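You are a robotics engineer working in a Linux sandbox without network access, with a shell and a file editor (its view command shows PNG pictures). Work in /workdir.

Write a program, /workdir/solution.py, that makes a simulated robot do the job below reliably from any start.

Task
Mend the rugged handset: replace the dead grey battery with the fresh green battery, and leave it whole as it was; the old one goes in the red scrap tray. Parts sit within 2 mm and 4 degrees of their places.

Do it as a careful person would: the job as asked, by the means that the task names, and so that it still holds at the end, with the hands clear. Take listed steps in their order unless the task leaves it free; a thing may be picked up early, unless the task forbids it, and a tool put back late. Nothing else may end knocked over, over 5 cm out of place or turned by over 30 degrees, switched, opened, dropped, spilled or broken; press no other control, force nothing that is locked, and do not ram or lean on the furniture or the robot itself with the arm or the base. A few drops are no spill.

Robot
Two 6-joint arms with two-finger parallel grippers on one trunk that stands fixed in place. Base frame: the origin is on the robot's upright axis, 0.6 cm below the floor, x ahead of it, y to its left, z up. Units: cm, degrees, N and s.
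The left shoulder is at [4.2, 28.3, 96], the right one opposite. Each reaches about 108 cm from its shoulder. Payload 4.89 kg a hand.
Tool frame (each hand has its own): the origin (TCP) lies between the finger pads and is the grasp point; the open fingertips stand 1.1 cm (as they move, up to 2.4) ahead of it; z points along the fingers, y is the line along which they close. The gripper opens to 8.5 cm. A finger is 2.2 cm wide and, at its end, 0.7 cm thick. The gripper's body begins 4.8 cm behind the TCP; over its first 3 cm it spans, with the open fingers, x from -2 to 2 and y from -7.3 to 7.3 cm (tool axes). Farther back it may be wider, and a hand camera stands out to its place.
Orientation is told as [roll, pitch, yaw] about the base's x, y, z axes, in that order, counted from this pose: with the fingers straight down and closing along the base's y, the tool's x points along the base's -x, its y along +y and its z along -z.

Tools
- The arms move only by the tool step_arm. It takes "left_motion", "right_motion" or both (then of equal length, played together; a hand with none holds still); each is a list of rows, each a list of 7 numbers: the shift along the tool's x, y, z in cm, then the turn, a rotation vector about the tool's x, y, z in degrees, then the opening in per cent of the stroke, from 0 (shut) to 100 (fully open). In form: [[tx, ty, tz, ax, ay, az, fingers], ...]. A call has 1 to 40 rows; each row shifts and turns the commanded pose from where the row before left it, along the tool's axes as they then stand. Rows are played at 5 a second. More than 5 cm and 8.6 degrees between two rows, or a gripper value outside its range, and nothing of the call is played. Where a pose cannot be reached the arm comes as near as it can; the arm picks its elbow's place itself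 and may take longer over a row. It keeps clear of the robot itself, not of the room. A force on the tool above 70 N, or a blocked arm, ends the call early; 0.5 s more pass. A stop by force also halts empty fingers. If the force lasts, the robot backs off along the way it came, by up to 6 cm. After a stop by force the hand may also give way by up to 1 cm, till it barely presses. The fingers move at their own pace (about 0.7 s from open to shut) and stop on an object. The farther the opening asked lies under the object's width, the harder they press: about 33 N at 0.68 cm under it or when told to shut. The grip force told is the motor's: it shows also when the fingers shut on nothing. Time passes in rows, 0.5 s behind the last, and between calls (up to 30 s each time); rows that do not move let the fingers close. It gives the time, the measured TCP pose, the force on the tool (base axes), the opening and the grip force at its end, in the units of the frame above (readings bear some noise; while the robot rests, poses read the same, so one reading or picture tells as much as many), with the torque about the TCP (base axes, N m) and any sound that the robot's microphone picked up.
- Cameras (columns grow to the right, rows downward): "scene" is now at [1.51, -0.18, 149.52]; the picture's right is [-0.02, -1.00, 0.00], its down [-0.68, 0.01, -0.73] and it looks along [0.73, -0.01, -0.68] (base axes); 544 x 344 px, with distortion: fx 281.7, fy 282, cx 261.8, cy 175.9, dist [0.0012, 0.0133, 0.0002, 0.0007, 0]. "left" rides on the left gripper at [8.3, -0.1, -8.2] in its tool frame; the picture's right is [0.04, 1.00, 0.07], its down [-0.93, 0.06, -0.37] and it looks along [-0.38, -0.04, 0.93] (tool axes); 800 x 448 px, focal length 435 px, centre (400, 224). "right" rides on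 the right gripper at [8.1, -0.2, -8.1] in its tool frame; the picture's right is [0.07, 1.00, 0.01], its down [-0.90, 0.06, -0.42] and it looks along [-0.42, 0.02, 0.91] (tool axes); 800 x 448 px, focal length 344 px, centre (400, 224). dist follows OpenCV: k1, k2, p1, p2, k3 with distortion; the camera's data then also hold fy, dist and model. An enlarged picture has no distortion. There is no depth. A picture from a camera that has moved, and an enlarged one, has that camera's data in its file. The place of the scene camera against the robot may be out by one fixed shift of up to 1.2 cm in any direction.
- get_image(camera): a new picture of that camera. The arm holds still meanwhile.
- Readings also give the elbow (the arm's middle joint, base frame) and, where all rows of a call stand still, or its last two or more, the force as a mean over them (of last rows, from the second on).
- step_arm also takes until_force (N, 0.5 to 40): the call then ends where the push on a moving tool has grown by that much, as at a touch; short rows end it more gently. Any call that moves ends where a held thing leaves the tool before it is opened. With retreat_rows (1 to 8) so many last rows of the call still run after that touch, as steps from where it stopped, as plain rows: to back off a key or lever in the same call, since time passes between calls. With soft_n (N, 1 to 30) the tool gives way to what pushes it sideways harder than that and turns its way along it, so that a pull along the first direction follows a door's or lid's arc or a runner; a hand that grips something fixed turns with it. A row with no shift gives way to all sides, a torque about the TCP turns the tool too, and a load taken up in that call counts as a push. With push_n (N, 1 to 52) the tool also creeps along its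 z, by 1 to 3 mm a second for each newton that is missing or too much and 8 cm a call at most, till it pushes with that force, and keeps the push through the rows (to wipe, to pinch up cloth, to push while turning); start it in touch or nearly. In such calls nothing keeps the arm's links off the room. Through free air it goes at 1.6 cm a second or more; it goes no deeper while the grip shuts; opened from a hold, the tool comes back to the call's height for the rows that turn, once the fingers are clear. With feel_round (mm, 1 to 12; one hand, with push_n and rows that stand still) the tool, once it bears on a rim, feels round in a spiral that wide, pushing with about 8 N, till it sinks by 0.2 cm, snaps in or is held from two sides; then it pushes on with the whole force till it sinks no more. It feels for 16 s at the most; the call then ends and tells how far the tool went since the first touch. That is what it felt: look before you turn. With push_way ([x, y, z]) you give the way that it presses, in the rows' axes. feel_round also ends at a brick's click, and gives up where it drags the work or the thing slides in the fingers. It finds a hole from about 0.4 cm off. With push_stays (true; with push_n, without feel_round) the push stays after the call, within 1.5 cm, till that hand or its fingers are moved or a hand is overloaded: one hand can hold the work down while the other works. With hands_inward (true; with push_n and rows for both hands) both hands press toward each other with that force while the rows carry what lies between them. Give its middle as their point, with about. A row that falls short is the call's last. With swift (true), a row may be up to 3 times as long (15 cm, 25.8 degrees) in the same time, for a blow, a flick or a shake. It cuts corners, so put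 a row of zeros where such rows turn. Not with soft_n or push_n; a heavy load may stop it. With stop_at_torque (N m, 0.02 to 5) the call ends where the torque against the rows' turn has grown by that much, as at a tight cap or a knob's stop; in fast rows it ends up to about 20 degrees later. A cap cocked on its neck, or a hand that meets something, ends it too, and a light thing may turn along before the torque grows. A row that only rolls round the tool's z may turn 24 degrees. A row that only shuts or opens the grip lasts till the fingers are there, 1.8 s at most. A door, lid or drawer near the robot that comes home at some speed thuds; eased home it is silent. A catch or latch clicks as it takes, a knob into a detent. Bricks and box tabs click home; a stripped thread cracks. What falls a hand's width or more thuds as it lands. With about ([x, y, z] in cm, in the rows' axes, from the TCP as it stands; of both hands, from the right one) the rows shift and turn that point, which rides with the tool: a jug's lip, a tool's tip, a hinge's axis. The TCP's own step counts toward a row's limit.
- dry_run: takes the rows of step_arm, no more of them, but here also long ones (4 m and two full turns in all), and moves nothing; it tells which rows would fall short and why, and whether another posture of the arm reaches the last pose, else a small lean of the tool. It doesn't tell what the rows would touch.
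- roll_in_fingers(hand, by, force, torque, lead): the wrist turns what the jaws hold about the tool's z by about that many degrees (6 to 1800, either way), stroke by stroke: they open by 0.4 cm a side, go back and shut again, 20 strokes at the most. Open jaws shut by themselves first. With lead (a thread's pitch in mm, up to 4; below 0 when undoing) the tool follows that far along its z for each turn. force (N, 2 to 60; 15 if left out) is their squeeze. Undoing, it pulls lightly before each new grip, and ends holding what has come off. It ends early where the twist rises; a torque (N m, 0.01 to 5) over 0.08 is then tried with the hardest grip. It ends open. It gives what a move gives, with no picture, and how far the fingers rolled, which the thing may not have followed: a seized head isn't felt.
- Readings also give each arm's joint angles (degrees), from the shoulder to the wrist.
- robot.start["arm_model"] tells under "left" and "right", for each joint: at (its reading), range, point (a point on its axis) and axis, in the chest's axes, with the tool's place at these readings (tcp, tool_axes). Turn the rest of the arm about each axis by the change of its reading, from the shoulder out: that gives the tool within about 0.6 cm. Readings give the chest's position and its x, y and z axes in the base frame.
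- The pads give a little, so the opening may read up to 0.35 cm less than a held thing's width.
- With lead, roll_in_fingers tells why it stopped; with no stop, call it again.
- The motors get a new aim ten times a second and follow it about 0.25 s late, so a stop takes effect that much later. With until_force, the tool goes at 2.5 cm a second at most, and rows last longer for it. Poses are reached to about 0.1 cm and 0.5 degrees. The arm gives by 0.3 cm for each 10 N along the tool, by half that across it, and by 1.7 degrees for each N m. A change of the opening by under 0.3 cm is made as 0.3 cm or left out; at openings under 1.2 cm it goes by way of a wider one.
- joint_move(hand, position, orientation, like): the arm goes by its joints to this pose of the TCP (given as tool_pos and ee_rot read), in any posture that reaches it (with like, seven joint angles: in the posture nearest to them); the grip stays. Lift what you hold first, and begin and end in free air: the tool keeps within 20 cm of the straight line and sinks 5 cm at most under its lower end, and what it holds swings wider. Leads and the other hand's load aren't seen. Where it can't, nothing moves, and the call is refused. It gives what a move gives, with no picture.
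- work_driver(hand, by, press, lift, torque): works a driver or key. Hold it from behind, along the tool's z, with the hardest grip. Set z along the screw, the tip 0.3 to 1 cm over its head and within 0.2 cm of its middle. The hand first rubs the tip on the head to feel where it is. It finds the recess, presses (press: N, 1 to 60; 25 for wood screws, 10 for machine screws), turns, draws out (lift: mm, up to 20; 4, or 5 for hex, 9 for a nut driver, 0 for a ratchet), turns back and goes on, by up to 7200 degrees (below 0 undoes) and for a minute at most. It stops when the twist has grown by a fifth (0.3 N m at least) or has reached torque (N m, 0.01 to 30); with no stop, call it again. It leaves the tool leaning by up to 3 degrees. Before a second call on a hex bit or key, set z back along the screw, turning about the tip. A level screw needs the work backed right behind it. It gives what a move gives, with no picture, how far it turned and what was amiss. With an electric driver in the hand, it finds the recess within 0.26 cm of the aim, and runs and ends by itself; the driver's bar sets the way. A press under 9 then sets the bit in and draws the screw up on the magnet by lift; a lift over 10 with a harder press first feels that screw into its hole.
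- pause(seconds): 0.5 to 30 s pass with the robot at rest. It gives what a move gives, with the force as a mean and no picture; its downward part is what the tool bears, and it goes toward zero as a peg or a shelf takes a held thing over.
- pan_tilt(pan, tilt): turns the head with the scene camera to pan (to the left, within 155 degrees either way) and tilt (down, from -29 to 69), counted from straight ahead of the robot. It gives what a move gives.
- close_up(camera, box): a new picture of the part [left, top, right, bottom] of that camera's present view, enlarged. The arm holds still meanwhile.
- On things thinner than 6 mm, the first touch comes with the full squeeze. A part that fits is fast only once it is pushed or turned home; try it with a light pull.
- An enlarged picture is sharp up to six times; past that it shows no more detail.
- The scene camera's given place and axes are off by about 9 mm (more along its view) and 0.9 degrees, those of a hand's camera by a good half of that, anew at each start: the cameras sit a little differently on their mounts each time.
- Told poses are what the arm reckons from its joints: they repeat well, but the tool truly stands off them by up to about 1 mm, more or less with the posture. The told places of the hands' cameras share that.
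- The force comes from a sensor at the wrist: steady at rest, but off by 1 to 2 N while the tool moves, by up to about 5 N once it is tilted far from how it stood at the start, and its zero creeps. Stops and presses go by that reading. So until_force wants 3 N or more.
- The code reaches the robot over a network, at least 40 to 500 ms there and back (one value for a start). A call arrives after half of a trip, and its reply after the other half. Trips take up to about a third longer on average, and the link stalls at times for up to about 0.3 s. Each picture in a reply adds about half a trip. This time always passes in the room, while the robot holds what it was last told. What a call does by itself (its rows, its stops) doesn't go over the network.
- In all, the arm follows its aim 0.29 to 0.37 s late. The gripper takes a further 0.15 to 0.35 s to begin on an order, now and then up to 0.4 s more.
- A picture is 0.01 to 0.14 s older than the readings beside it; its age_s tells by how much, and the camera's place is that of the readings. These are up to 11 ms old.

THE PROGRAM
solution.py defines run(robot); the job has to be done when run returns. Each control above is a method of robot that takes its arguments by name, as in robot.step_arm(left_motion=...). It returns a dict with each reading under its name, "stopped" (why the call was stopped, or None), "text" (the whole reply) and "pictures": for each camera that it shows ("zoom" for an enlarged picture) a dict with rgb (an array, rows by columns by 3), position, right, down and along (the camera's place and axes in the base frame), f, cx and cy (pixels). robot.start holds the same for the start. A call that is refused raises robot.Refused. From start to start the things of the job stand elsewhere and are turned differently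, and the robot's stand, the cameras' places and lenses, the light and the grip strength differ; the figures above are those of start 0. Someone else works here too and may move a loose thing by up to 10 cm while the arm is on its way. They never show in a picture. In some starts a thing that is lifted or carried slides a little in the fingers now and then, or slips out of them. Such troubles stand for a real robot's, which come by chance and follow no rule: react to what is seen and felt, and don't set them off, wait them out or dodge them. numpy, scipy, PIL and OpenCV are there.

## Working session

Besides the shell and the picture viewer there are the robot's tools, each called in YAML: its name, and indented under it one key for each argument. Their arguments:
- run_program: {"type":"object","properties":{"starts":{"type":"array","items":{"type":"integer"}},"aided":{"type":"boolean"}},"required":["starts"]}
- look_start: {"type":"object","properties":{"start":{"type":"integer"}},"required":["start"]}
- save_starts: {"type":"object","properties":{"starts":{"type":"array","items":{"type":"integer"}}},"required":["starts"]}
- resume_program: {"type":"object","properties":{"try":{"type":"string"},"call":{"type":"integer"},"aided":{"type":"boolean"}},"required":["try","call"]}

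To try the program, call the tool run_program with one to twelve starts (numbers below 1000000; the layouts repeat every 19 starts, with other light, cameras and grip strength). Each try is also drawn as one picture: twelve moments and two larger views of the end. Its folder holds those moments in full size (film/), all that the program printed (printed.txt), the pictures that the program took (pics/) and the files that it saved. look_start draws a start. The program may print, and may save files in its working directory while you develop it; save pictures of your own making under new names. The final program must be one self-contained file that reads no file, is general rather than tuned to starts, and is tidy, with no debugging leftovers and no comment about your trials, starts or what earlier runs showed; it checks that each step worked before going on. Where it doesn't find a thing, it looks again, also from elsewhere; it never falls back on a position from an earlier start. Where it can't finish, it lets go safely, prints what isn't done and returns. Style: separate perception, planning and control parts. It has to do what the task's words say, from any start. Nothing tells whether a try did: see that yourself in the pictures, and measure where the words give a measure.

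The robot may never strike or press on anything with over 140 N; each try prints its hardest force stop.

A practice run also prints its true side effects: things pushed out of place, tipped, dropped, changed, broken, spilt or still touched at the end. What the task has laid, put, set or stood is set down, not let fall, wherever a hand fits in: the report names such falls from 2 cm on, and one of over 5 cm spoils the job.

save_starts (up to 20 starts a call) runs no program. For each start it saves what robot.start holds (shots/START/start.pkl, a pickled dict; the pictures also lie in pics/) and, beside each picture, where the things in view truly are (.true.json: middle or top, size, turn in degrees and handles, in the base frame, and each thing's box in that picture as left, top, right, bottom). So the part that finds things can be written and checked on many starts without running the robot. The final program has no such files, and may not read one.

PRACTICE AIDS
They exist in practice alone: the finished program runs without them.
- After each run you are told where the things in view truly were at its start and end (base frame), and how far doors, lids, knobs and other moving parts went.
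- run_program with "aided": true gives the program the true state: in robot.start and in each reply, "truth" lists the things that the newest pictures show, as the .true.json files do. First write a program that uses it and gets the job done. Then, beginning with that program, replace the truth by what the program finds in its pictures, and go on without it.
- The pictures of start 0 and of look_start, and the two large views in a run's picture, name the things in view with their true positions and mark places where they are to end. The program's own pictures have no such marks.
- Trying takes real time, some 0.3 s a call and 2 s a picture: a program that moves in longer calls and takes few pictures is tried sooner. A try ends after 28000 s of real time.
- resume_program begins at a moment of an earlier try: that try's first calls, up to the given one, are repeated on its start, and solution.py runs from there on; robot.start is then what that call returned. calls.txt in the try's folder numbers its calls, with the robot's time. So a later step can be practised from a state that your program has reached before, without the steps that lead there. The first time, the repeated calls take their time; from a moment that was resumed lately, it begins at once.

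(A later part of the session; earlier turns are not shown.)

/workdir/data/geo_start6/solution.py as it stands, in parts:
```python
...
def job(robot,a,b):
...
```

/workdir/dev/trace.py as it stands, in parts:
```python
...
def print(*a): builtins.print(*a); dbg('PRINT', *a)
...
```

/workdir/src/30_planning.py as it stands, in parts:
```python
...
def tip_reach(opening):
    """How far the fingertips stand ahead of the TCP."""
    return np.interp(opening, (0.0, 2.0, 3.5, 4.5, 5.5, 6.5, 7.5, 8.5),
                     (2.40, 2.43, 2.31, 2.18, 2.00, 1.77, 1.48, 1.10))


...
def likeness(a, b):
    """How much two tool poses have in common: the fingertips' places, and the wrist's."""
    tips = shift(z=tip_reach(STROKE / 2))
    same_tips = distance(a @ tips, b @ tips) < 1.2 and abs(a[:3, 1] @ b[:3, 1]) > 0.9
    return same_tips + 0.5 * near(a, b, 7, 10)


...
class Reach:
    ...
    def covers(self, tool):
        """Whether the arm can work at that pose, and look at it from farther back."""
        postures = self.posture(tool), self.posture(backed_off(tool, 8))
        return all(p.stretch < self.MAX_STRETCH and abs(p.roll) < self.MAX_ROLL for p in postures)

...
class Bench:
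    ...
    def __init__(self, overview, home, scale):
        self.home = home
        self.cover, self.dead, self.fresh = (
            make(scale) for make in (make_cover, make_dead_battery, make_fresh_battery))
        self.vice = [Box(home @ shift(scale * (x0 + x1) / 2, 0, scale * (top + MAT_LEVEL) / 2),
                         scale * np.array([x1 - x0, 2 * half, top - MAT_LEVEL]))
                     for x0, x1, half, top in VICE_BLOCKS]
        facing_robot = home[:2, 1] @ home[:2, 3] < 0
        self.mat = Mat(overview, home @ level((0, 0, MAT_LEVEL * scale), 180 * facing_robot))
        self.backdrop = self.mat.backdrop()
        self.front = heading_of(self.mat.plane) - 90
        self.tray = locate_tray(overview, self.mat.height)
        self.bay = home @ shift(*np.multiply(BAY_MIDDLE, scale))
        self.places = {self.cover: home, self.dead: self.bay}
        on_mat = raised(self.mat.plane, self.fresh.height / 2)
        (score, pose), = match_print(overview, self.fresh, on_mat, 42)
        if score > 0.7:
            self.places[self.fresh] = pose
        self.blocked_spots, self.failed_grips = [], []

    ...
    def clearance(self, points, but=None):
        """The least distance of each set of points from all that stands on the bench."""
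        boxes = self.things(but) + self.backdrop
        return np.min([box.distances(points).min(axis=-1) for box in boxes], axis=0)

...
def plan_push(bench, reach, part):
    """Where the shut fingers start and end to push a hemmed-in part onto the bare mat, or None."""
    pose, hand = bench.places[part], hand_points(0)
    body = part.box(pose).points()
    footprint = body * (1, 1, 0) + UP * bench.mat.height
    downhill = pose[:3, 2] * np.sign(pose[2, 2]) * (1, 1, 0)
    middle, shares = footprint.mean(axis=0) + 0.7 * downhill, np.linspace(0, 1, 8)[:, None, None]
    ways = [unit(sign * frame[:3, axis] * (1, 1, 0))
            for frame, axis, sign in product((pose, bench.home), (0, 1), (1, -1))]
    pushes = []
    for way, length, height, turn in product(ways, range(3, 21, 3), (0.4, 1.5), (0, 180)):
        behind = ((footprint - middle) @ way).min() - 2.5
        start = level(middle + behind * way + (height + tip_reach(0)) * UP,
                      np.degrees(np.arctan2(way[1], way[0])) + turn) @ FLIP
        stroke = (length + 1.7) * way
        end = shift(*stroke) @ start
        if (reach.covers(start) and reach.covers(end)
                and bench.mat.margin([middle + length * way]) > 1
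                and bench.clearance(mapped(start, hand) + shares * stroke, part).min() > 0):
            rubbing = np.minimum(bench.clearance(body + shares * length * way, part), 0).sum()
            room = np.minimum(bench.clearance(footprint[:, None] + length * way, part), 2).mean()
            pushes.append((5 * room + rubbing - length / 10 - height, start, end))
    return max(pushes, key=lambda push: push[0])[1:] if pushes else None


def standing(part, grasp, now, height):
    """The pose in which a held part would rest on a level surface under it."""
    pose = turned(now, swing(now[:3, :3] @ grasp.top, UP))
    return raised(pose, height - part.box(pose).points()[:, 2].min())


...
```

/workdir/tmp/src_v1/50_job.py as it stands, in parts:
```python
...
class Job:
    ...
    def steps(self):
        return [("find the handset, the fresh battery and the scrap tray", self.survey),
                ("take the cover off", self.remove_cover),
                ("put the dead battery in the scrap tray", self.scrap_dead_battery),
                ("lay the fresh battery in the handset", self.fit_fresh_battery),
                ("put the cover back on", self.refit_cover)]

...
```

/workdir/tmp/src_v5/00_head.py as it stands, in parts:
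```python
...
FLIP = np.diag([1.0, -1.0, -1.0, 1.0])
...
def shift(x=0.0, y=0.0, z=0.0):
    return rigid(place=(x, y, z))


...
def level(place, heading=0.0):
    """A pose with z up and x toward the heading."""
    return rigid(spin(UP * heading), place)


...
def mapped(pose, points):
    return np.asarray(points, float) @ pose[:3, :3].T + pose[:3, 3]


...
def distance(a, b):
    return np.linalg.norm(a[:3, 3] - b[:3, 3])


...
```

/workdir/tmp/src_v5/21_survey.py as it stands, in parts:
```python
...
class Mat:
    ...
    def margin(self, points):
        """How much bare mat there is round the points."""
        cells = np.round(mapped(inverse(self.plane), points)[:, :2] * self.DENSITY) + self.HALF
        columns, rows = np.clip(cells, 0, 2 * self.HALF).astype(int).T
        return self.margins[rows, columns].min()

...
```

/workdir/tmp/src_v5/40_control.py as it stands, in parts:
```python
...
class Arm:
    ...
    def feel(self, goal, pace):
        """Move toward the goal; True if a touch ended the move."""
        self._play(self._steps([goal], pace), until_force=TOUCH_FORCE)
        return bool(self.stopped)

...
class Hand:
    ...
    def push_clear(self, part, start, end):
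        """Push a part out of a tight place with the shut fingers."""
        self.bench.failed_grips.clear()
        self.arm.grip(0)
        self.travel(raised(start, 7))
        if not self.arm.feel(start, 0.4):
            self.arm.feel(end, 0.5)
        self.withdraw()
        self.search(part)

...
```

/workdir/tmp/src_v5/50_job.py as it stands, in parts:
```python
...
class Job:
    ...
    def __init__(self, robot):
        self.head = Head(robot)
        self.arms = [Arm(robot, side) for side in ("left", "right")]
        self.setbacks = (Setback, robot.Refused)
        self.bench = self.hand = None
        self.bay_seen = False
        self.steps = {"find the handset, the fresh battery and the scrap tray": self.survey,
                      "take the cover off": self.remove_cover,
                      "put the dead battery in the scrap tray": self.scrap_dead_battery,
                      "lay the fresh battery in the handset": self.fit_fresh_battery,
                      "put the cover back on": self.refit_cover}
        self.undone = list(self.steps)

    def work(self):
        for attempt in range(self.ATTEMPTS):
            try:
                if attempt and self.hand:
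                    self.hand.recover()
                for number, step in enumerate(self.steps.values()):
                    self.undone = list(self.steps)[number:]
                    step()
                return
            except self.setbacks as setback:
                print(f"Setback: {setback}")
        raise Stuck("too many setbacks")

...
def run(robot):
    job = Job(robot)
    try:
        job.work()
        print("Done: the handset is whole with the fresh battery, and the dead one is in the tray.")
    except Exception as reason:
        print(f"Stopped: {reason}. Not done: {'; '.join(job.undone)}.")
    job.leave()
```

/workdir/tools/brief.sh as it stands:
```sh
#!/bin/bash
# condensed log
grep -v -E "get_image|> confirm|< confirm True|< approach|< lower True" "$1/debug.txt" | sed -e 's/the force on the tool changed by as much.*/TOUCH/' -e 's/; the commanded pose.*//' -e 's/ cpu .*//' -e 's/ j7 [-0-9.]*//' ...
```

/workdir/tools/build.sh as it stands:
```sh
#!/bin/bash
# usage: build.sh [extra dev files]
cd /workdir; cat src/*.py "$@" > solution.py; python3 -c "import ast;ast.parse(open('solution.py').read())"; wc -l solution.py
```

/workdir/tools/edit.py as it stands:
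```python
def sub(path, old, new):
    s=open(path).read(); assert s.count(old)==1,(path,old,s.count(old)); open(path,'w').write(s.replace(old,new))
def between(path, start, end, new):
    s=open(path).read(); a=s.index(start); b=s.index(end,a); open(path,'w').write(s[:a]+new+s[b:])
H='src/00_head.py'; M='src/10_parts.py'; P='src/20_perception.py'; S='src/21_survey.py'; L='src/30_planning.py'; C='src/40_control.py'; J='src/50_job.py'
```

```bash
cd /workdir && python3 - <<'E'
exec(open('tools/edit.py').read())
between(L, "    pushes = []\n", "def standing(", '''    pushes = []
    for way, aside, length, height, turn in product(
            ways, (0, 0.8, -0.8), range(3, 21, 3), (0.4, 1.5), (0, 180)):
        behind = ((footprint - middle) @ way).min() - 2.5
        lane = level(middle, np.degrees(np.arctan2(way[1], way[0])))
        start = lane @ level((behind, aside, height + tip_reach(0)), turn) @ FLIP
        stroke = (length + 1.4) * way
        end = shift(*stroke) @ start
        if (reach.covers(start) and reach.covers(end)
                and bench.mat.height + height < body[:, 2].max() - 0.3
                and bench.mat.margin([middle + length * way]) > 1
                and bench.clearance(mapped(start, hand) + shares * stroke, part).min() > 0.25):
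            rubbing = np.minimum(bench.clearance(body + shares * length * way, part), 0).sum()
            room = np.minimum(bench.clearance(footprint[:, None] + length * way, part), 2).mean()
            repeats = sum(likeness(start, other) for other in bench.past_pushes)
            cost = length / 10 + height + 2 * abs(aside) + repeats
            pushes.append((5 * room + rubbing - cost, start, end))
    return max(pushes, key=lambda push: push[0])[1:] if pushes else None


''')
sub(L, "self.blocked_spots, self.failed_grips = [], []", "self.blocked_spots, self.failed_grips, self.past_pushes = [], [], []")
sub(C, '''        """Push a part out of a tight place with the shut fingers."""
        self.bench.failed_grips.clear()
''', '''        """Push a part out of a tight place with the flat side of the shut fingers."""
        self.bench.failed_grips.clear()
        self.bench.past_pushes.append(start)
''')
E
tools/build.sh dev/trace.py dev/fuzz5.py
```

```text
1761 solution.py
```

run_program:
  starts: [67,66,68,69,70,71]
  aided: true

```text
start 67: the program ran to its end; ended at 767 s after 382 calls; force stops 0; side effects: none; picture: runs/034_start67/film.png
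truly, at the start (base frame, cm): fresh green battery middle [53.5, 26.1, 74.4], turned -59.0 degrees; yellow battery cover middle [58.3, -4.3, 77.6], turned -86.0 degrees; cell tray top [58.5, -25.3, 74.3], turned -71.0 degrees; blue plug middle [59.8, 28.2, 74.6], turned -116.0 degrees; blue plug middle [61.7, 36.6, 74.6], turned -86.0 degrees; red scrap tray middle [58.5, -25.3, 75.2], turned -71.0 degrees; white plug middle [61.6, 38.8, 74.5], turned -100.0 degrees; leaflet middle [79.4, 3.1, 88.3], turned -84.0 degrees; blue lead middle [48.8, 33.6, 74.2]; white lead middle [49.6, 40.1, 74.2]; white plug middle [55.2, 49.5, 74.5], turned -24.0 degrees
truly, at the end (base frame, cm): fresh green battery middle [58.3, -3.2, 77.5], turned -86.0 degrees; yellow battery cover middle [58.3, -4.3, 77.6], turned -86.0 degrees; dead grey battery middle [58.5, -25.3, 74.8], turned -71.0 degrees; cell tray top [58.5, -25.3, 74.3], turned -71.0 degrees
Done:
c46 c0 [cover had to be push] c10 c180 c180 c0 c29 c24 [cover had to be push] c25 [cover had to be push] c24 [cover had to be push] c18 [cover had to be push] c180 c0

start 66: the program ran to its end; ended at 867 s after 411 calls; force stops 0; side effects: none; picture: runs/034_start66/film.png
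truly, at the start (base frame, cm): fresh green battery middle [46.0, 15.9, 75.4], turned 161.0 degrees; yellow battery cover middle [56.2, -10.3, 78.7], turned -97.0 degrees; cell tray top [53.6, -29.3, 75.3], turned -78.0 degrees; blue plug middle [66.7, 24.5, 75.6], turned -97.0 degrees; blue plug middle [66.1, 26.0, 75.6], turned -98.0 degrees; blue lead middle [54.5, 23.5, 75.2]; red scrap tray middle [53.6, -29.3, 76.2], turned -78.0 degrees; white lead middle [61.9, 34.1, 75.2]; white plug middle [72.5, 34.7, 75.5], turned -64.0 degrees; leaflet middle [76.8, -7.9, 88.1], turned -90.0 degrees; white plug middle [70.7, 40.7, 75.5], turned -30.0 degrees
truly, at the end (base frame, cm): fresh green battery middle [56.3, -9.2, 78.5], turned -97.0 degrees; yellow battery cover middle [56.2, -10.3, 78.7], turned -97.0 degrees; dead grey battery middle [53.6, -29.3, 75.8], turned -78.0 degrees; cell tray top [53.6, -29.3, 75.3], turned -78.0 degrees
Done:
c180 slip d24 d21 [dead battery had to ] d0 [dead battery had to ] c0 c33 c23 [cover had to be push] c0 [cover had to be push] c36 c30 [cover had to be push] c0 [cover had to be push] slip c50

start 68: the program ran to its end; ended at 914 s after 389 calls; force stops 0; side effects: none; picture: runs/034_start68/film.png
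truly, at the start (base frame, cm): fresh green battery middle [76.3, 6.2, 75.4], turned 94.0 degrees; yellow battery cover middle [62.2, 6.0, 78.9], turned -131.0 degrees; cell tray top [49.6, -6.2, 75.3], turned -137.0 degrees; blue lead middle [77.2, 37.4, 75.1]; red scrap tray middle [49.6, -6.2, 76.2], turned -137.0 degrees; blue plug middle [85.4, 28.4, 75.6], turned -95.0 degrees; blue plug middle [87.5, 35.0, 75.6], turned 178.0 degrees; leaflet middle [88.1, -8.4, 89.0], turned -129.0 degrees; white lead middle [90.7, 43.8, 75.1]
truly, at the end (base frame, cm): fresh green battery middle [63.1, 6.9, 78.8], turned -131.0 degrees; yellow battery cover middle [67.5, 12.5, 78.1], turned -150.0 degrees; dead grey battery middle [49.5, -6.3, 75.8], turned -137.0 degrees; cell tray top [49.6, -6.2, 75.3], turned -137.0 degrees
Stopped: too many setbacks. Not done: put the cover back on.
c175 c0 c24 c23 [cover had to be push] c23 [cover had to be push] c23 [cover had to be push] c22 [cover had to be push] c23 [cover had to be push] c22 [cover had to be push] c23 [cover had to be push] c22 [cover had to be push] c22

start 69: the program ran to its end; ended at 887 s after 441 calls; force stops 0; side effects: none; picture: runs/034_start69/film.png
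truly, at the start (base frame, cm): fresh green battery middle [51.1, 16.2, 74.8], turned -17.0 degrees; yellow battery cover middle [65.2, 3.4, 78.1], turned -75.0 degrees; cell tray top [66.4, -17.8, 74.7], turned -81.0 degrees; blue plug middle [58.9, 34.8, 75.0], turned -30.0 degrees; blue plug middle [60.9, 41.9, 75.0], turned -88.0 degrees; blue lead middle [49.6, 33.6, 74.5]; leaflet middle [86.9, 16.0, 87.2], turned -84.0 degrees; red scrap tray middle [66.4, -17.8, 75.6], turned -81.0 degrees; white plug middle [61.8, 50.8, 74.8], turned -31.0 degrees; white lead middle [49.9, 47.8, 74.5]; white plug middle [55.6, 55.2, 74.8], turned -85.0 degrees
truly, at the end (base frame, cm): fresh green battery middle [64.9, 4.5, 78.0], turned -75.0 degrees; yellow battery cover middle [65.2, 3.4, 78.1], turned -75.0 degrees; dead grey battery middle [66.5, -17.9, 75.2], turned -81.0 degrees; cell tray top [66.4, -17.8, 74.7], turned -81.0 degrees
Done:
c180 c0 c31 c27 [cover had to be push] c20 [cover had to be push] c21 [cover had to be push] c21 [cover had to be push] c22 [cover had to be push] c22 [cover had to be push] c38 [cover had to be push] c40 [cover had to be push] c43

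start 70: the program ran to its end; ended at 676 s after 291 calls; force stops 0; side effects: none; picture: runs/034_start70/film.png
truly, at the start (base frame, cm): fresh green battery middle [64.5, -11.4, 74.2], turned 63.0 degrees; yellow battery cover middle [57.5, -3.9, 77.5], turned -100.0 degrees; cell tray top [50.7, -23.4, 74.1], turned -110.0 degrees; red scrap tray middle [50.7, -23.4, 74.9], turned -110.0 degrees; leaflet middle [80.9, -7.6, 87.0], turned -99.0 degrees; blue lead middle [61.8, 29.7, 73.9]; blue plug middle [70.9, 28.5, 74.3], turned -42.0 degrees
truly, at the end (base frame, cm): fresh green battery middle [57.7, -2.8, 77.3], turned -100.0 degrees; yellow battery cover middle [57.5, -3.9, 77.5], turned -100.0 degrees; dead grey battery middle [50.7, -23.3, 74.5], turned -111.0 degrees; cell tray top [50.7, -23.4, 74.1], turned -110.0 degrees
Done:
c15 c0 [cover had to be push] c41 c0 [cover had to be push] c26 c45 c0 [cover had to be push] c23

start 71: the program ran to its end; ended at 806 s after 338 calls; force stops 0; side effects: none; picture: runs/034_start71/film.png
truly, at the start (base frame, cm): fresh green battery middle [67.8, 11.6, 74.8], turned -93.0 degrees; yellow battery cover middle [61.7, -1.4, 78.2], turned -146.0 degrees; cell tray top [45.9, -11.1, 74.7], turned -139.0 degrees; leaflet middle [78.3, -23.1, 88.6], turned -150.0 degrees; red scrap tray middle [45.9, -11.1, 75.6], turned -139.0 degrees; blue lead middle [92.6, 28.0, 74.6]; blue plug middle [91.5, 12.7, 75.0], turned -175.0 degrees
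truly, at the end (base frame, cm): fresh green battery middle [62.7, -0.8, 78.1], turned -146.0 degrees; yellow battery cover middle [61.7, -1.4, 78.2], turned -146.0 degrees; dead grey battery middle [45.9, -11.0, 75.2], turned -139.0 degrees; cell tray top [45.9, -11.1, 74.7], turned -139.0 degrees
Done:
c180 slip f0 c0 c0 c24 c0 [cover had to be push] c47 c0 [cover had to be push] c8 c180 c0
```

```bash
cd /workdir && for s in 68 69; do echo == $s; tools/brief.sh runs/034_start$s | grep -A9 "> push_clear" | grep -E "push_clear|feel|TRUE y" | cut -c1-150 | head -16; done; grep -B3 -m1 "found c24" runs/034_start68/debug.txt | cut -c1-120;  grep -B3 -m1 "found c20" runs/034_start69/debug.txt | cut -c1-120
```

```text
== 68
> push_clear cover <[51.98  1.7  78.76] h49.0 t180.0> <[64.7  16.35 78.76] h49.0 t180.0>
   #140 277.4 l 22 feel [51.93, 1.71, 78.83] [-0.1, -0.1, -130.6] F [-0.1, -0.3, 0.5] w 0.0
   #141 281.8 l 39 feel [57.34, 7.98, 78.87] [-0.1, 0.0, -131.1] F [-0.4, -1.1, 0.1] w 0.0 stopped in row 19 (left hand): TOUCH
          TRUE yellow battery cover [60.0, 11.0, 78.4] 135.0 24
          TRUE yellow battery cover [59.9, 11.0, 78.4] 138.0 24
> push_clear cover <[55.98  6.95 78.76] h-131.0 t180.0> <[66.73 19.34 78.76] h-131.0 t180.0>
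   #153 321.1 l 20 feel [56.02, 6.91, 78.75] [-0.3, -0.3, 49.1] F [0.1, -0.8, 0.7] w 0.0
   #154 322.9 l 33 feel [57.14, 8.3, 78.69] [-0.1, 0.0, 49.0] F [0.2, -0.4, 0.2] w 0.0 stopped in row 6 (left hand): TOUCH
          TRUE yellow battery cover [60.2, 11.0, 78.4] 130.0 25
          TRUE yellow battery cover [59.8, 11.3, 78.3] 133.0 23
> push_clear cover <[55.5   6.85 77.66] h49.0 t180.0> <[66.25 19.23 77.66] h49.0 t180.0>
   #166 356.9 l 24 feel [55.54, 6.82, 77.72] [-0.2, -0.1, -131.2] F [-0.4, 0.0, 1.6] w 0.0
   #167 358.8 l 33 feel [56.67, 8.18, 77.66] [-0.1, 0.0, -131.3] F [-0.3, -1.5, 0.1] w 0.0 stopped in row 6 (left hand): TOUCH
          TRUE yellow battery cover [59.8, 11.4, 78.3] 133.0 23
> push_clear cover <[55.57  7.   77.66] h-131.0 t180.0> <[66.32 19.39 77.66] h-131.0 t180.0>
   #179 398.2 l 20 feel [55.51, 6.97, 77.72] [0.1, 0.1, 48.8] F [0.4, -1.5, 0.6] w 0.0
== 69
> push_clear cover <[63.18 -5.7  78.21] h104.7 t180.0> <[58.26 13.07 78.21] h104.7 t180.0>
   #134 241.3 r 22 feel [63.26, -5.71, 78.17] [0.1, 0.1, -75.3] F [0.6, -0.3, -0.5] w 0.0
   #135 245.0 r 39 feel [61.52, 0.6, 78.13] [0.1, 0.1, -75.3] F [0.7, -0.8, -0.6] w 0.0 stopped in row 15 (right hand): TOUCH
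          TRUE yellow battery cover [61.1, 4.5, 78.0] -166.0 28
          TRUE yellow battery cover [61.0, 4.4, 78.0] -166.0 27
> push_clear cover <[62.01 -0.7  78.21] h-75.3 t180.0> <[57.85 15.17 78.21] h-75.3 t180.0>
   #147 280.4 r 20 feel [62.0, -0.63, 78.2] [0.1, -0.1, 104.4] F [-0.2, 1.2, -0.5] w 0.0
   #148 281.9 r 33 feel [61.66, 0.65, 78.17] [0.1, -0.1, 104.4] F [-0.3, -2.3, -0.1] w 0.0 stopped in row 5 (right hand): TOUCH
          TRUE yellow battery cover [58.9, 3.5, 77.3] -162.0 21
> push_clear cover <[60.09 -1.8  77.11] h105.8 t180.0> <[56.43 11.09 77.11] h105.8 t180.0>
   #160 313.9 r 24 feel [60.09, -1.86, 77.07] [0.3, -0.3, -74.4] F [0.7, 0.0, -0.2] w 0.0
   #161 315.9 r 27 feel [59.36, 0.46, 77.03] [0.2, -0.3, -74.4] F [0.0, 0.1, -0.6] w 0.0 stopped in row 7 (right hand): TOUCH
          TRUE yellow battery cover [59.0, 4.5, 77.3] -178.0 21
> push_clear cover <[60.4  -1.79 77.11] h-75.3 t180.0> <[56.24 14.07 77.11] h-75.3 t180.0>
   #173 353.6 r 20 feel [60.33, -1.81, 77.06] [-0.3, -0.1, 104.7] F [1.1, -0.1, -0.5] w 0.0
   #174 355.4 r 33 feel [59.81, 0.08, 77.07] [-0.3, -0.1, 104.6] F [0.2, 0.0, -0.5] w 0.0 stopped in row 6 (right hand): TOUCH
   #136 260.9 l 12  [60.1, 10.89, 94.87] [-0.1, -0.2, -111.0] F [0.1, -0.7, 0.4] w 8.51 j7 -93.5
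   #137 get_image left
  fit <[58.15  8.36 78.36] h178.7 t24.3> support 0.90 of 1
PRINT found c24
   #155 294.4 r 12  [58.86, 7.56, 94.31] [-0.1, 0.2, -55.0] F [0.2, -0.6, -1.1] w 8.48 j7 87.5
   #156 get_image right
  fit <[58.79  3.64 77.3 ] h-161.8 t20.5> support 0.96 of 2
PRINT found c20
```

```bash
cd /workdir && python3 - <<'E'
exec(open('tools/edit.py').read())
sub(L, "repeats = sum(likeness(start, other) for other in bench.past_pushes)", "repeats = sum(max(6 - distance(start, jam), 0) for jam in bench.jams)")
sub(L, "self.failed_grips, self.past_pushes = [], [], []", "self.failed_grips, self.jams = [], [], []")
sub(C, "        self.bench.past_pushes.append(start)\n", "")
sub(C, '''        if not self.arm.feel(start, 0.4):
            self.arm.feel(end, 0.5)
''', '''        if self.arm.feel(start, 0.4) or self.arm.feel(end, 0.5):
            self.bench.jams.append(self.arm.pose)
''')
E
tools/build.sh dev/trace.py dev/fuzz5.py
```

```text
1760 solution.py
```

run_program:
  starts: [67,68,69,72]
  aided: true

```text
start 67: the program ran to its end; ended at 668 s after 348 calls; force stops 0; side effects: none; picture: runs/035_start67/film.png
truly, at the start (base frame, cm): fresh green battery middle [53.5, 26.1, 74.4], turned -59.0 degrees; yellow battery cover middle [58.3, -4.3, 77.6], turned -86.0 degrees; cell tray top [58.5, -25.3, 74.3], turned -71.0 degrees; blue plug middle [59.8, 28.2, 74.6], turned -116.0 degrees; blue plug middle [61.7, 36.6, 74.6], turned -86.0 degrees; red scrap tray middle [58.5, -25.3, 75.2], turned -71.0 degrees; white plug middle [61.6, 38.8, 74.5], turned -100.0 degrees; leaflet middle [79.4, 3.1, 88.3], turned -84.0 degrees; blue lead middle [48.8, 33.6, 74.2]; white lead middle [49.6, 40.1, 74.2]; white plug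 middle [55.2, 49.5, 74.5], turned -24.0 degrees
truly, at the end (base frame, cm): fresh green battery middle [58.2, -3.2, 77.5], turned -86.0 degrees; yellow battery cover middle [58.3, -4.3, 77.6], turned -86.0 degrees; dead grey battery middle [58.6, -25.3, 74.8], turned -72.0 degrees; cell tray top [58.5, -25.3, 74.3], turned -71.0 degrees
Done:
c180 c180 c0 c23 c23 [cover had to be push] c0 [cover had to be push] c16 c42 c0 [cover had to be push] c33

start 68: the program ran to its end; ended at 795 s after 324 calls; force stops 0; side effects: none; picture: runs/035_start68/film.png
truly, at the start (base frame, cm): fresh green battery middle [76.3, 6.2, 75.4], turned 94.0 degrees; yellow battery cover middle [62.2, 6.0, 78.9], turned -131.0 degrees; cell tray top [49.6, -6.2, 75.3], turned -137.0 degrees; blue lead middle [77.2, 37.4, 75.1]; red scrap tray middle [49.6, -6.2, 76.2], turned -137.0 degrees; blue plug middle [85.4, 28.4, 75.6], turned -95.0 degrees; blue plug middle [87.5, 35.0, 75.6], turned 178.0 degrees; leaflet middle [88.1, -8.4, 89.0], turned -129.0 degrees; white lead middle [90.7, 43.8, 75.1]
truly, at the end (base frame, cm): fresh green battery middle [63.0, 6.9, 78.8], turned -131.0 degrees; yellow battery cover middle [64.8, 14.4, 77.9], turned 130.0 degrees; dead grey battery middle [49.5, -6.3, 75.8], turned -137.0 degrees; cell tray top [49.6, -6.2, 75.3], turned -137.0 degrees
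Stopped: too many setbacks. Not done: take the cover off; put the dead battery in the scrap tray; lay the fresh battery in the handset; put the cover back on.
c180 slip f0 slip f0 c0 c28 c23 [cover had to be push] c27 [cover had to be push] c29 [cover had to be push] c22 [cover had to be push] c27 [cover had to be push] c28 [cover had to be push] c19

start 69: the program ran to its end; ended at 699 s after 367 calls; force stops 0; side effects: none; picture: runs/035_start69/film.png
truly, at the start (base frame, cm): fresh green battery middle [51.1, 16.2, 74.8], turned -17.0 degrees; yellow battery cover middle [65.2, 3.4, 78.1], turned -75.0 degrees; cell tray top [66.4, -17.8, 74.7], turned -81.0 degrees; blue plug middle [58.9, 34.8, 75.0], turned -30.0 degrees; blue plug middle [60.9, 41.9, 75.0], turned -88.0 degrees; blue lead middle [49.6, 33.6, 74.5]; leaflet middle [86.9, 16.0, 87.2], turned -84.0 degrees; red scrap tray middle [66.4, -17.8, 75.6], turned -81.0 degrees; white plug middle [61.8, 50.8, 74.8], turned -31.0 degrees; white lead middle [49.9, 47.8, 74.5]; white plug middle [55.6, 55.2, 74.8], turned -85.0 degrees
truly, at the end (base frame, cm): fresh green battery middle [64.9, 4.6, 78.0], turned -75.0 degrees; yellow battery cover middle [65.2, 3.4, 78.1], turned -75.0 degrees; dead grey battery middle [66.5, -17.9, 75.2], turned -81.0 degrees; cell tray top [66.4, -17.8, 74.7], turned -81.0 degrees
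Done:
c180 c0 c43 c0 [cover had to be push] c26 c180 [cover had to be push] c0 c36 c0 [cover had to be push] c31 c24 [cover had to be push] c0

start 72: the program ran to its end; ended at 731 s after 314 calls; force stops 0; side effects: none; picture: runs/035_start72/film.png
truly, at the start (base frame, cm): fresh green battery middle [52.5, 6.0, 73.7], turned 70.0 degrees; yellow battery cover middle [45.0, -11.6, 77.3], turned -95.0 degrees; cell tray top [40.2, -29.3, 73.6], turned -101.0 degrees; leaflet middle [68.7, -17.1, 86.8], turned -90.0 degrees; blue plug middle [57.0, 24.4, 73.9], turned -142.0 degrees; blue lead middle [46.8, 26.0, 73.4]; blue plug middle [58.6, 31.0, 73.9], turned -64.0 degrees; white plug middle [49.4, 34.4, 73.7], turned -116.0 degrees; red scrap tray middle [40.2, -29.3, 74.5], turned -101.0 degrees; white plug middle [53.8, 41.4, 73.7], turned -97.0 degrees; white lead middle [42.1, 42.0, 73.4]
truly, at the end (base frame, cm): fresh green battery middle [45.2, -10.4, 77.1], turned -95.0 degrees; yellow battery cover middle [41.6, -10.4, 77.4], turned -154.0 degrees; dead grey battery middle [40.1, -29.3, 74.1], turned -101.0 degrees; cell tray top [40.2, -29.3, 73.6], turned -101.0 degrees
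Stopped: too many setbacks. Not done: take the cover off; put the dead battery in the scrap tray; lay the fresh battery in the handset; put the cover back on.
c175 [arm fell short of it] c0 c29 c25 [cover had to be push] c26 [cover had to be push] c26 [cover had to be push] c29 [cover had to be push] c27 [cover had to be push] c27 [cover had to be push] c27 [cover had to be push] c26 [cover had to be push]
```

```bash
cd /workdir && python3 - <<'E'
exec(open('tools/edit.py').read())
sub(J, "        self.undone = list(self.steps)\n", "        self.done = set()\n")
sub(J, '''                for number, step in enumerate(self.steps.values()):
                    self.undone = list(self.steps)[number:]
                    step()
''', '''                for name, step in self.steps.items():
                    self.done.discard(name)
                    step()
                    self.done.add(name)
''')
sub(J, '''        print(f"Stopped: {reason}. Not done: {'; '.join(job.undone)}.")
''', '''        undone = "; ".join(name for name in job.steps if name not in job.done)
        print(f"Stopped: {reason}. Not done: {undone}.")
''')
E
tools/build.sh dev/trace.py dev/fuzz4.py
```

```text
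1757 solution.py
```

run_program:
  starts: [67,68,72,73,74,75]
  aided: true

```text
start 67: the program ran to its end; ended at 599 s after 340 calls; force stops 0; side effects: none; picture: runs/036_start67/film.png
truly, at the start (base frame, cm): fresh green battery middle [53.5, 26.1, 74.4], turned -59.0 degrees; yellow battery cover middle [58.3, -4.3, 77.6], turned -86.0 degrees; cell tray top [58.5, -25.3, 74.3], turned -71.0 degrees; blue plug middle [59.8, 28.2, 74.6], turned -116.0 degrees; blue plug middle [61.7, 36.6, 74.6], turned -86.0 degrees; red scrap tray middle [58.5, -25.3, 75.2], turned -71.0 degrees; white plug middle [61.6, 38.8, 74.5], turned -100.0 degrees; leaflet middle [79.4, 3.1, 88.3], turned -84.0 degrees; blue lead middle [48.8, 33.6, 74.2]; white lead middle [49.6, 40.1, 74.2]; white plug middle [55.2, 49.5, 74.5], turned -24.0 degrees
truly, at the end (base frame, cm): fresh green battery middle [58.2, -3.2, 77.5], turned -86.0 degrees; yellow battery cover middle [58.3, -4.3, 77.6], turned -86.0 degrees; dead grey battery middle [58.5, -25.3, 74.8], turned -72.0 degrees; cell tray top [58.5, -25.3, 74.3], turned -71.0 degrees
Done:
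c180 c180 c0 c33 [fingers did not get ] c36 c0 c7

start 68: the program ran to its end; ended at 662 s after 346 calls; force stops 0; side effects: none; picture: runs/036_start68/film.png
truly, at the start (base frame, cm): fresh green battery middle [76.3, 6.2, 75.4], turned 94.0 degrees; yellow battery cover middle [62.2, 6.0, 78.9], turned -131.0 degrees; cell tray top [49.6, -6.2, 75.3], turned -137.0 degrees; blue lead middle [77.2, 37.4, 75.1]; red scrap tray middle [49.6, -6.2, 76.2], turned -137.0 degrees; blue plug middle [85.4, 28.4, 75.6], turned -95.0 degrees; blue plug middle [87.5, 35.0, 75.6], turned 178.0 degrees; leaflet middle [88.1, -8.4, 89.0], turned -129.0 degrees; white lead middle [90.7, 43.8, 75.1]
truly, at the end (base frame, cm): fresh green battery middle [63.1, 7.0, 78.8], turned -131.0 degrees; yellow battery cover middle [62.2, 6.0, 78.9], turned -131.0 degrees; dead grey battery middle [49.5, -6.4, 75.8], turned -137.0 degrees; cell tray top [49.6, -6.2, 75.3], turned -137.0 degrees
Done:
c0 slip d24 c48 [fingers did not get ] [fingers did not get ] c5 [cover had to be push] c30 slip c0 c177 c0 c29

start 72: the program ran to its end; ended at 603 s after 360 calls; force stops 0; side effects: none; picture: runs/036_start72/film.png
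truly, at the start (base frame, cm): fresh green battery middle [52.5, 6.0, 73.7], turned 70.0 degrees; yellow battery cover middle [45.0, -11.6, 77.3], turned -95.0 degrees; cell tray top [40.2, -29.3, 73.6], turned -101.0 degrees; leaflet middle [68.7, -17.1, 86.8], turned -90.0 degrees; blue plug middle [57.0, 24.4, 73.9], turned -142.0 degrees; blue lead middle [46.8, 26.0, 73.4]; blue plug middle [58.6, 31.0, 73.9], turned -64.0 degrees; white plug middle [49.4, 34.4, 73.7], turned -116.0 degrees; red scrap tray middle [40.2, -29.3, 74.5], turned -101.0 degrees; white plug middle [53.8, 41.4, 73.7], turned -97.0 degrees; white lead middle [42.1, 42.0, 73.4]
truly, at the end (base frame, cm): fresh green battery middle [45.1, -10.3, 77.1], turned -95.0 degrees; yellow battery cover middle [45.0, -11.6, 77.3], turned -95.0 degrees; dead grey battery middle [40.1, -29.4, 74.1], turned -102.0 degrees; cell tray top [40.2, -29.3, 73.6], turned -101.0 degrees
Done:
c180 slip f0 c0 c30 c175 [arm fell short of it] c0 c30 c13

start 73: the program ran to its end; ended at 638 s after 334 calls; force stops 0; side effects: none; picture: runs/036_start73/film.png
truly, at the start (base frame, cm): fresh green battery middle [48.8, 39.2, 73.5], turned -55.0 degrees; yellow battery cover middle [51.2, 19.2, 76.7], turned -79.0 degrees; cell tray top [54.4, -1.4, 73.4], turned -68.0 degrees; red scrap tray middle [54.4, -1.4, 74.3], turned -68.0 degrees; blue plug middle [55.2, 56.5, 73.7], turned -104.0 degrees; blue plug middle [52.2, 54.1, 73.7], turned -77.0 degrees; white plug middle [43.8, 63.7, 73.5], turned -107.0 degrees; blue lead middle [41.6, 55.3, 73.2]; leaflet middle [74.0, 24.9, 87.1], turned -94.0 degrees; white plug middle [48.1, 75.2, 73.5], turned -87.0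 degrees
truly, at the end (base frame, cm): fresh green battery middle [51.0, 20.3, 76.5], turned -79.0 degrees; yellow battery cover middle [51.2, 19.2, 76.7], turned -79.0 degrees; dead grey battery middle [54.4, -1.5, 73.9], turned -69.0 degrees; cell tray top [54.4, -1.4, 73.4], turned -68.0 degrees
Done:
c180 c0 c25 c180 c0 c33 c180 c0

start 74: the program ran to its end; ended at 568 s after 310 calls; force stops 0; side effects: none; picture: runs/036_start74/film.png
truly, at the start (base frame, cm): fresh green battery middle [71.6, 19.6, 75.0], turned -171.0 degrees; yellow battery cover middle [57.3, -4.1, 78.6], turned -129.0 degrees; cell tray top [42.4, -17.8, 74.9], turned -117.0 degrees; blue lead middle [75.4, 28.3, 74.7]; leaflet middle [81.8, -14.1, 87.4], turned -130.0 degrees; red scrap tray middle [42.4, -17.8, 75.7], turned -117.0 degrees; blue plug middle [83.5, 25.4, 75.1], turned -152.0 degrees; blue plug middle [84.9, 16.1, 75.1], turned -137.0 degrees; white lead middle [86.4, 36.9, 74.7]; white plug middle [93.0, 31.5, 75.0], turned -84.0 degrees
truly, at the end (base frame, cm): fresh green battery middle [58.1, -3.1, 78.5], turned -129.0 degrees; yellow battery cover middle [57.3, -4.1, 78.6], turned -129.0 degrees; dead grey battery middle [42.3, -17.9, 75.4], turned -118.0 degrees; cell tray top [42.4, -17.8, 74.9], turned -117.0 degrees
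Done:
c11 c0 c180 c0 c24 c27 c13

start 75: the program ran to its end; ended at 585 s after 331 calls; force stops 0; side effects: none; picture: runs/036_start75/film.png
truly, at the start (base frame, cm): fresh green battery middle [59.0, 7.8, 74.5], turned 83.0 degrees; yellow battery cover middle [73.2, 9.8, 78.0], turned -93.0 degrees; cell tray top [70.4, -8.7, 74.4], turned -91.0 degrees; blue lead middle [66.5, 44.9, 74.2]; blue plug middle [79.1, 45.0, 74.6], turned -63.0 degrees; blue plug middle [75.5, 51.7, 74.6], turned -35.0 degrees; red scrap tray middle [70.4, -8.7, 75.2], turned -91.0 degrees; white lead middle [71.3, 59.5, 74.2]; white plug middle [82.1, 56.5, 74.5], turned -93.0 degrees; white plug middle [82.3, 61.3, 74.5], turned -93.0 degrees
truly, at the end (base frame, cm): fresh green battery middle [73.3, 11.1, 77.9], turned -94.0 degrees; yellow battery cover middle [73.2, 9.8, 78.0], turned -93.0 degrees; dead grey battery middle [70.3, -8.7, 74.9], turned -91.0 degrees; cell tray top [70.4, -8.7, 74.4], turned -91.0 degrees
Done:
c13 c180 c0 c41 c33 c30
```

```bash
cd /workdir && rm -rf tmp/src_v6 && cp -r src tmp/src_v6 && grep -n "jams\|self.done" src/*.py && tools/build.sh dev/trace.py dev/fuzz2.py
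```

```text
src/30_planning.py:136:        self.blocked_spots, self.failed_grips, self.jams = [], [], []
src/30_planning.py:265:            repeats = sum(max(6 - distance(start, jam), 0) for jam in bench.jams)
src/40_control.py:185:            self.bench.jams.append(self.arm.pose)
src/50_job.py:22:        self.done = set()
src/50_job.py:30:                    self.done.discard(name)
src/50_job.py:32:                    self.done.add(name)
1763 solution.py
```

run_program:
  starts: [76,77,78,79,80,81]
  aided: true

```text
start 76: the program ran to its end; ended at 818 s after 404 calls; force stops 0; side effects: cell tray was pushed out of place; picture: runs/037_start76/film.png
truly, at the start (base frame, cm): fresh green battery middle [71.6, 4.0, 75.0], turned 88.0 degrees; yellow battery cover middle [84.3, 9.4, 78.1], turned -76.0 degrees; cell tray top [86.3, -7.8, 75.0], turned -82.0 degrees; blue lead middle [68.1, 40.2, 74.8]
truly, at the end (base frame, cm): fresh green battery middle [84.1, 10.4, 78.0], turned -76.0 degrees; yellow battery cover middle [84.3, 9.4, 78.1], turned -76.0 degrees; dead grey battery middle [73.3, 10.2, 75.4], turned -166.0 degrees; cell tray top [73.5, 10.2, 75.0], turned -76.0 degrees
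Done:
d33 d29 slip d0 [scrap tray is not where it ] [thing lies where the dead b] [thing lies where the dead b] f0 [fingers did not get down be] f47 f8 f149

start 77: the program ran to its end; ended at 611 s after 320 calls; force stops 0; side effects: none; picture: runs/037_start77/film.png
truly, at the start (base frame, cm): fresh green battery middle [40.3, 14.3, 74.5], turned -176.0 degrees; yellow battery cover middle [56.1, 9.5, 77.8], turned -77.0 degrees; cell tray top [59.7, -8.2, 74.4], turned -88.0 degrees; red scrap tray middle [59.7, -8.2, 75.3], turned -88.0 degrees; leaflet middle [75.8, 21.1, 87.0], turned -81.0 degrees; blue plug middle [54.4, 45.8, 74.7], turned -81.0 degrees; blue plug middle [54.0, 47.5, 74.7], turned -60.0 degrees; blue lead middle [42.5, 47.4, 74.2]
truly, at the end (base frame, cm): fresh green battery middle [55.9, 10.6, 77.6], turned -78.0 degrees; yellow battery cover middle [56.1, 9.5, 77.8], turned -77.0 degrees; dead grey battery middle [59.6, -8.2, 74.9], turned -88.0 degrees; cell tray top [59.7, -8.3, 74.4], turned -88.0 degrees
Done:
d17 d180 f33 f33 f33 [fresh battery is not where ] f35 f25

start 78: the program ran to its end; ended at 459 s after 248 calls; force stops 0; side effects: none; picture: runs/037_start78/film.png
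truly, at the start (base frame, cm): fresh green battery middle [44.9, 18.3, 75.0], turned -116.0 degrees; yellow battery cover middle [41.9, -4.0, 78.5], turned -90.0 degrees; cell tray top [38.4, -24.4, 74.9], turned -84.0 degrees; red scrap tray middle [38.4, -24.4, 75.8], turned -84.0 degrees; leaflet middle [66.6, -6.3, 87.1], turned -83.0 degrees; blue plug middle [43.0, 31.3, 75.1], turned -110.0 degrees; blue plug middle [49.3, 40.8, 75.1], turned -51.0 degrees; blue lead middle [35.1, 34.9, 74.7]; white plug middle [42.3, 44.0, 75.0], turned -158.0 degrees
truly, at the end (base frame, cm): fresh green battery middle [41.9, -2.7, 78.3], turned -90.0 degrees; yellow battery cover middle [41.9, -4.0, 78.5], turned -89.0 degrees; dead grey battery middle [38.4, -24.4, 75.4], turned -85.0 degrees; cell tray top [38.4, -24.4, 74.9], turned -84.0 degrees
Done:
d23 slip d8 f0 f16 slip f6 f0

start 79: the program ran to its end; ended at 558 s after 263 calls; force stops 0; side effects: none; picture: runs/037_start79/film.png
truly, at the start (base frame, cm): fresh green battery middle [89.5, 9.2, 74.2], turned 26.0 degrees; yellow battery cover middle [73.1, -0.3, 77.7], turned -148.0 degrees; cell tray top [56.0, -9.5, 74.1], turned -162.0 degrees; red scrap tray middle [56.0, -9.5, 75.0], turned -162.0 degrees; leaflet middle [88.0, -24.5, 87.2], turned -151.0 degrees
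truly, at the end (base frame, cm): fresh green battery middle [74.2, 0.4, 77.6], turned -149.0 degrees; yellow battery cover middle [73.1, -0.3, 77.7], turned -148.0 degrees; dead grey battery middle [56.1, -9.5, 74.6], turned -162.0 degrees; cell tray top [56.0, -9.5, 74.1], turned -162.0 degrees
Done:
d19 d14 f25 f0 f5

start 80: the program ran to its end; ended at 527 s after 252 calls; force stops 0; side effects: none; picture: runs/037_start80/film.png
truly, at the start (base frame, cm): fresh green battery middle [51.6, -1.1, 75.1], turned 29.0 degrees; yellow battery cover middle [42.4, 5.1, 78.4], turned -89.0 degrees; cell tray top [40.4, -16.4, 75.0], turned -94.0 degrees; leaflet middle [70.6, 10.6, 88.5], turned -95.0 degrees; red scrap tray middle [40.4, -16.4, 75.9], turned -94.0 degrees; blue plug middle [52.5, 37.4, 75.3], turned -122.0 degrees; blue plug middle [43.7, 44.7, 75.3], turned -88.0 degrees; blue lead middle [37.4, 39.3, 74.9]; white plug middle [48.3, 52.4, 75.2], turned -89.0 degrees
truly, at the end (base frame, cm): fresh green battery middle [42.5, 6.3, 78.3], turned -89.0 degrees; yellow battery cover middle [42.4, 5.1, 78.4], turned -90.0 degrees; dead grey battery middle [40.4, -16.6, 75.5], turned -94.0 degrees; cell tray top [40.4, -16.5, 75.0], turned -94.0 degrees
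Done:
d15 d180 f32 f0 f23 f15

start 81: the program ran to its end; ended at 451 s after 245 calls; force stops 0; side effects: none; picture: runs/037_start81/film.png
truly, at the start (base frame, cm): fresh green battery middle [63.5, 18.7, 74.8], turned 125.0 degrees; yellow battery cover middle [64.8, 1.8, 78.3], turned -104.0 degrees; cell tray top [56.5, -17.8, 74.7], turned -93.0 degrees; blue plug middle [75.5, 36.0, 74.9], turned -98.0 degrees; blue lead middle [70.6, 43.5, 74.6]; red scrap tray middle [56.5, -17.8, 75.5], turned -93.0 degrees; white lead middle [69.9, 51.0, 74.5]; white plug middle [80.0, 44.8, 74.8], turned -80.0 degrees; blue plug middle [84.8, 39.4, 74.9], turned -83.0 degrees; white plug middle [78.1, 50.0, 74.8], turned -156.0 degrees; leaflet middle [89.6, 0.2, 87.9], turned -99.0 degrees
truly, at the end (base frame, cm): fresh green battery middle [65.1, 3.0, 78.2], turned -104.0 degrees; yellow battery cover middle [64.8, 1.8, 78.3], turned -104.0 degrees; dead grey battery middle [56.4, -17.9, 75.2], turned 86.0 degrees; cell tray top [56.5, -17.8, 74.7], turned -93.0 degrees
Done:
d0 d45 f23 slip f12 f0
```

```bash
cd /workdir && tools/brief.sh runs/037_start76 > tmp/b76.txt; grep -n "TRUE red\|PRINT" tmp/b76.txt | head -50
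```

```text
15:          TRUE red scrap tray [86.3, -7.8, 75.9] -82.0 0
99:PRINT Setback: FUZZ drop dead battery
108:PRINT found d33
135:PRINT Setback: FUZZ drop dead battery
144:PRINT found d29
169:          TRUE red scrap tray [86.3, -7.9, 75.9] -82.0 0
170:PRINT Setback: stopped in row 11 (left hand): the held thing left the tool
179:PRINT found d0
224:          TRUE red scrap tray [86.2, -7.6, 75.9] -83.0 0
232:PRINT Setback: the scrap tray is not where it was seen
238:          TRUE red scrap tray [78.4, -6.6, 75.9] -76.0 0
247:PRINT Setback: something lies where the dead battery was to go
253:          TRUE red scrap tray [78.1, -8.4, 76.6] -67.0 8
255:          TRUE red scrap tray [78.1, -8.4, 76.5] -67.0 8
260:          TRUE red scrap tray [78.1, -8.6, 76.6] -67.0 9
261:          TRUE red scrap tray [78.1, -8.6, 76.4] -66.0 7
265:PRINT Setback: something lies where the dead battery was to go
273:          TRUE red scrap tray [73.5, 10.1, 75.9] -76.0 0
362:PRINT found f0
374:PRINT Setback: the fingers did not get down beside the fresh battery
378:          TRUE red scrap tray [73.5, 10.2, 75.9] -76.0 0
413:PRINT Setback: FUZZ drop fresh battery
422:PRINT found f47
484:PRINT Setback: FUZZ drop fresh battery
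493:PRINT found f8
556:PRINT Setback: FUZZ drop fresh battery
565:PRINT found f149
759:PRINT Done: the handset is whole with the fresh battery, and the dead one is in the tray.
763:PRINT calls 404 time 817.7
```

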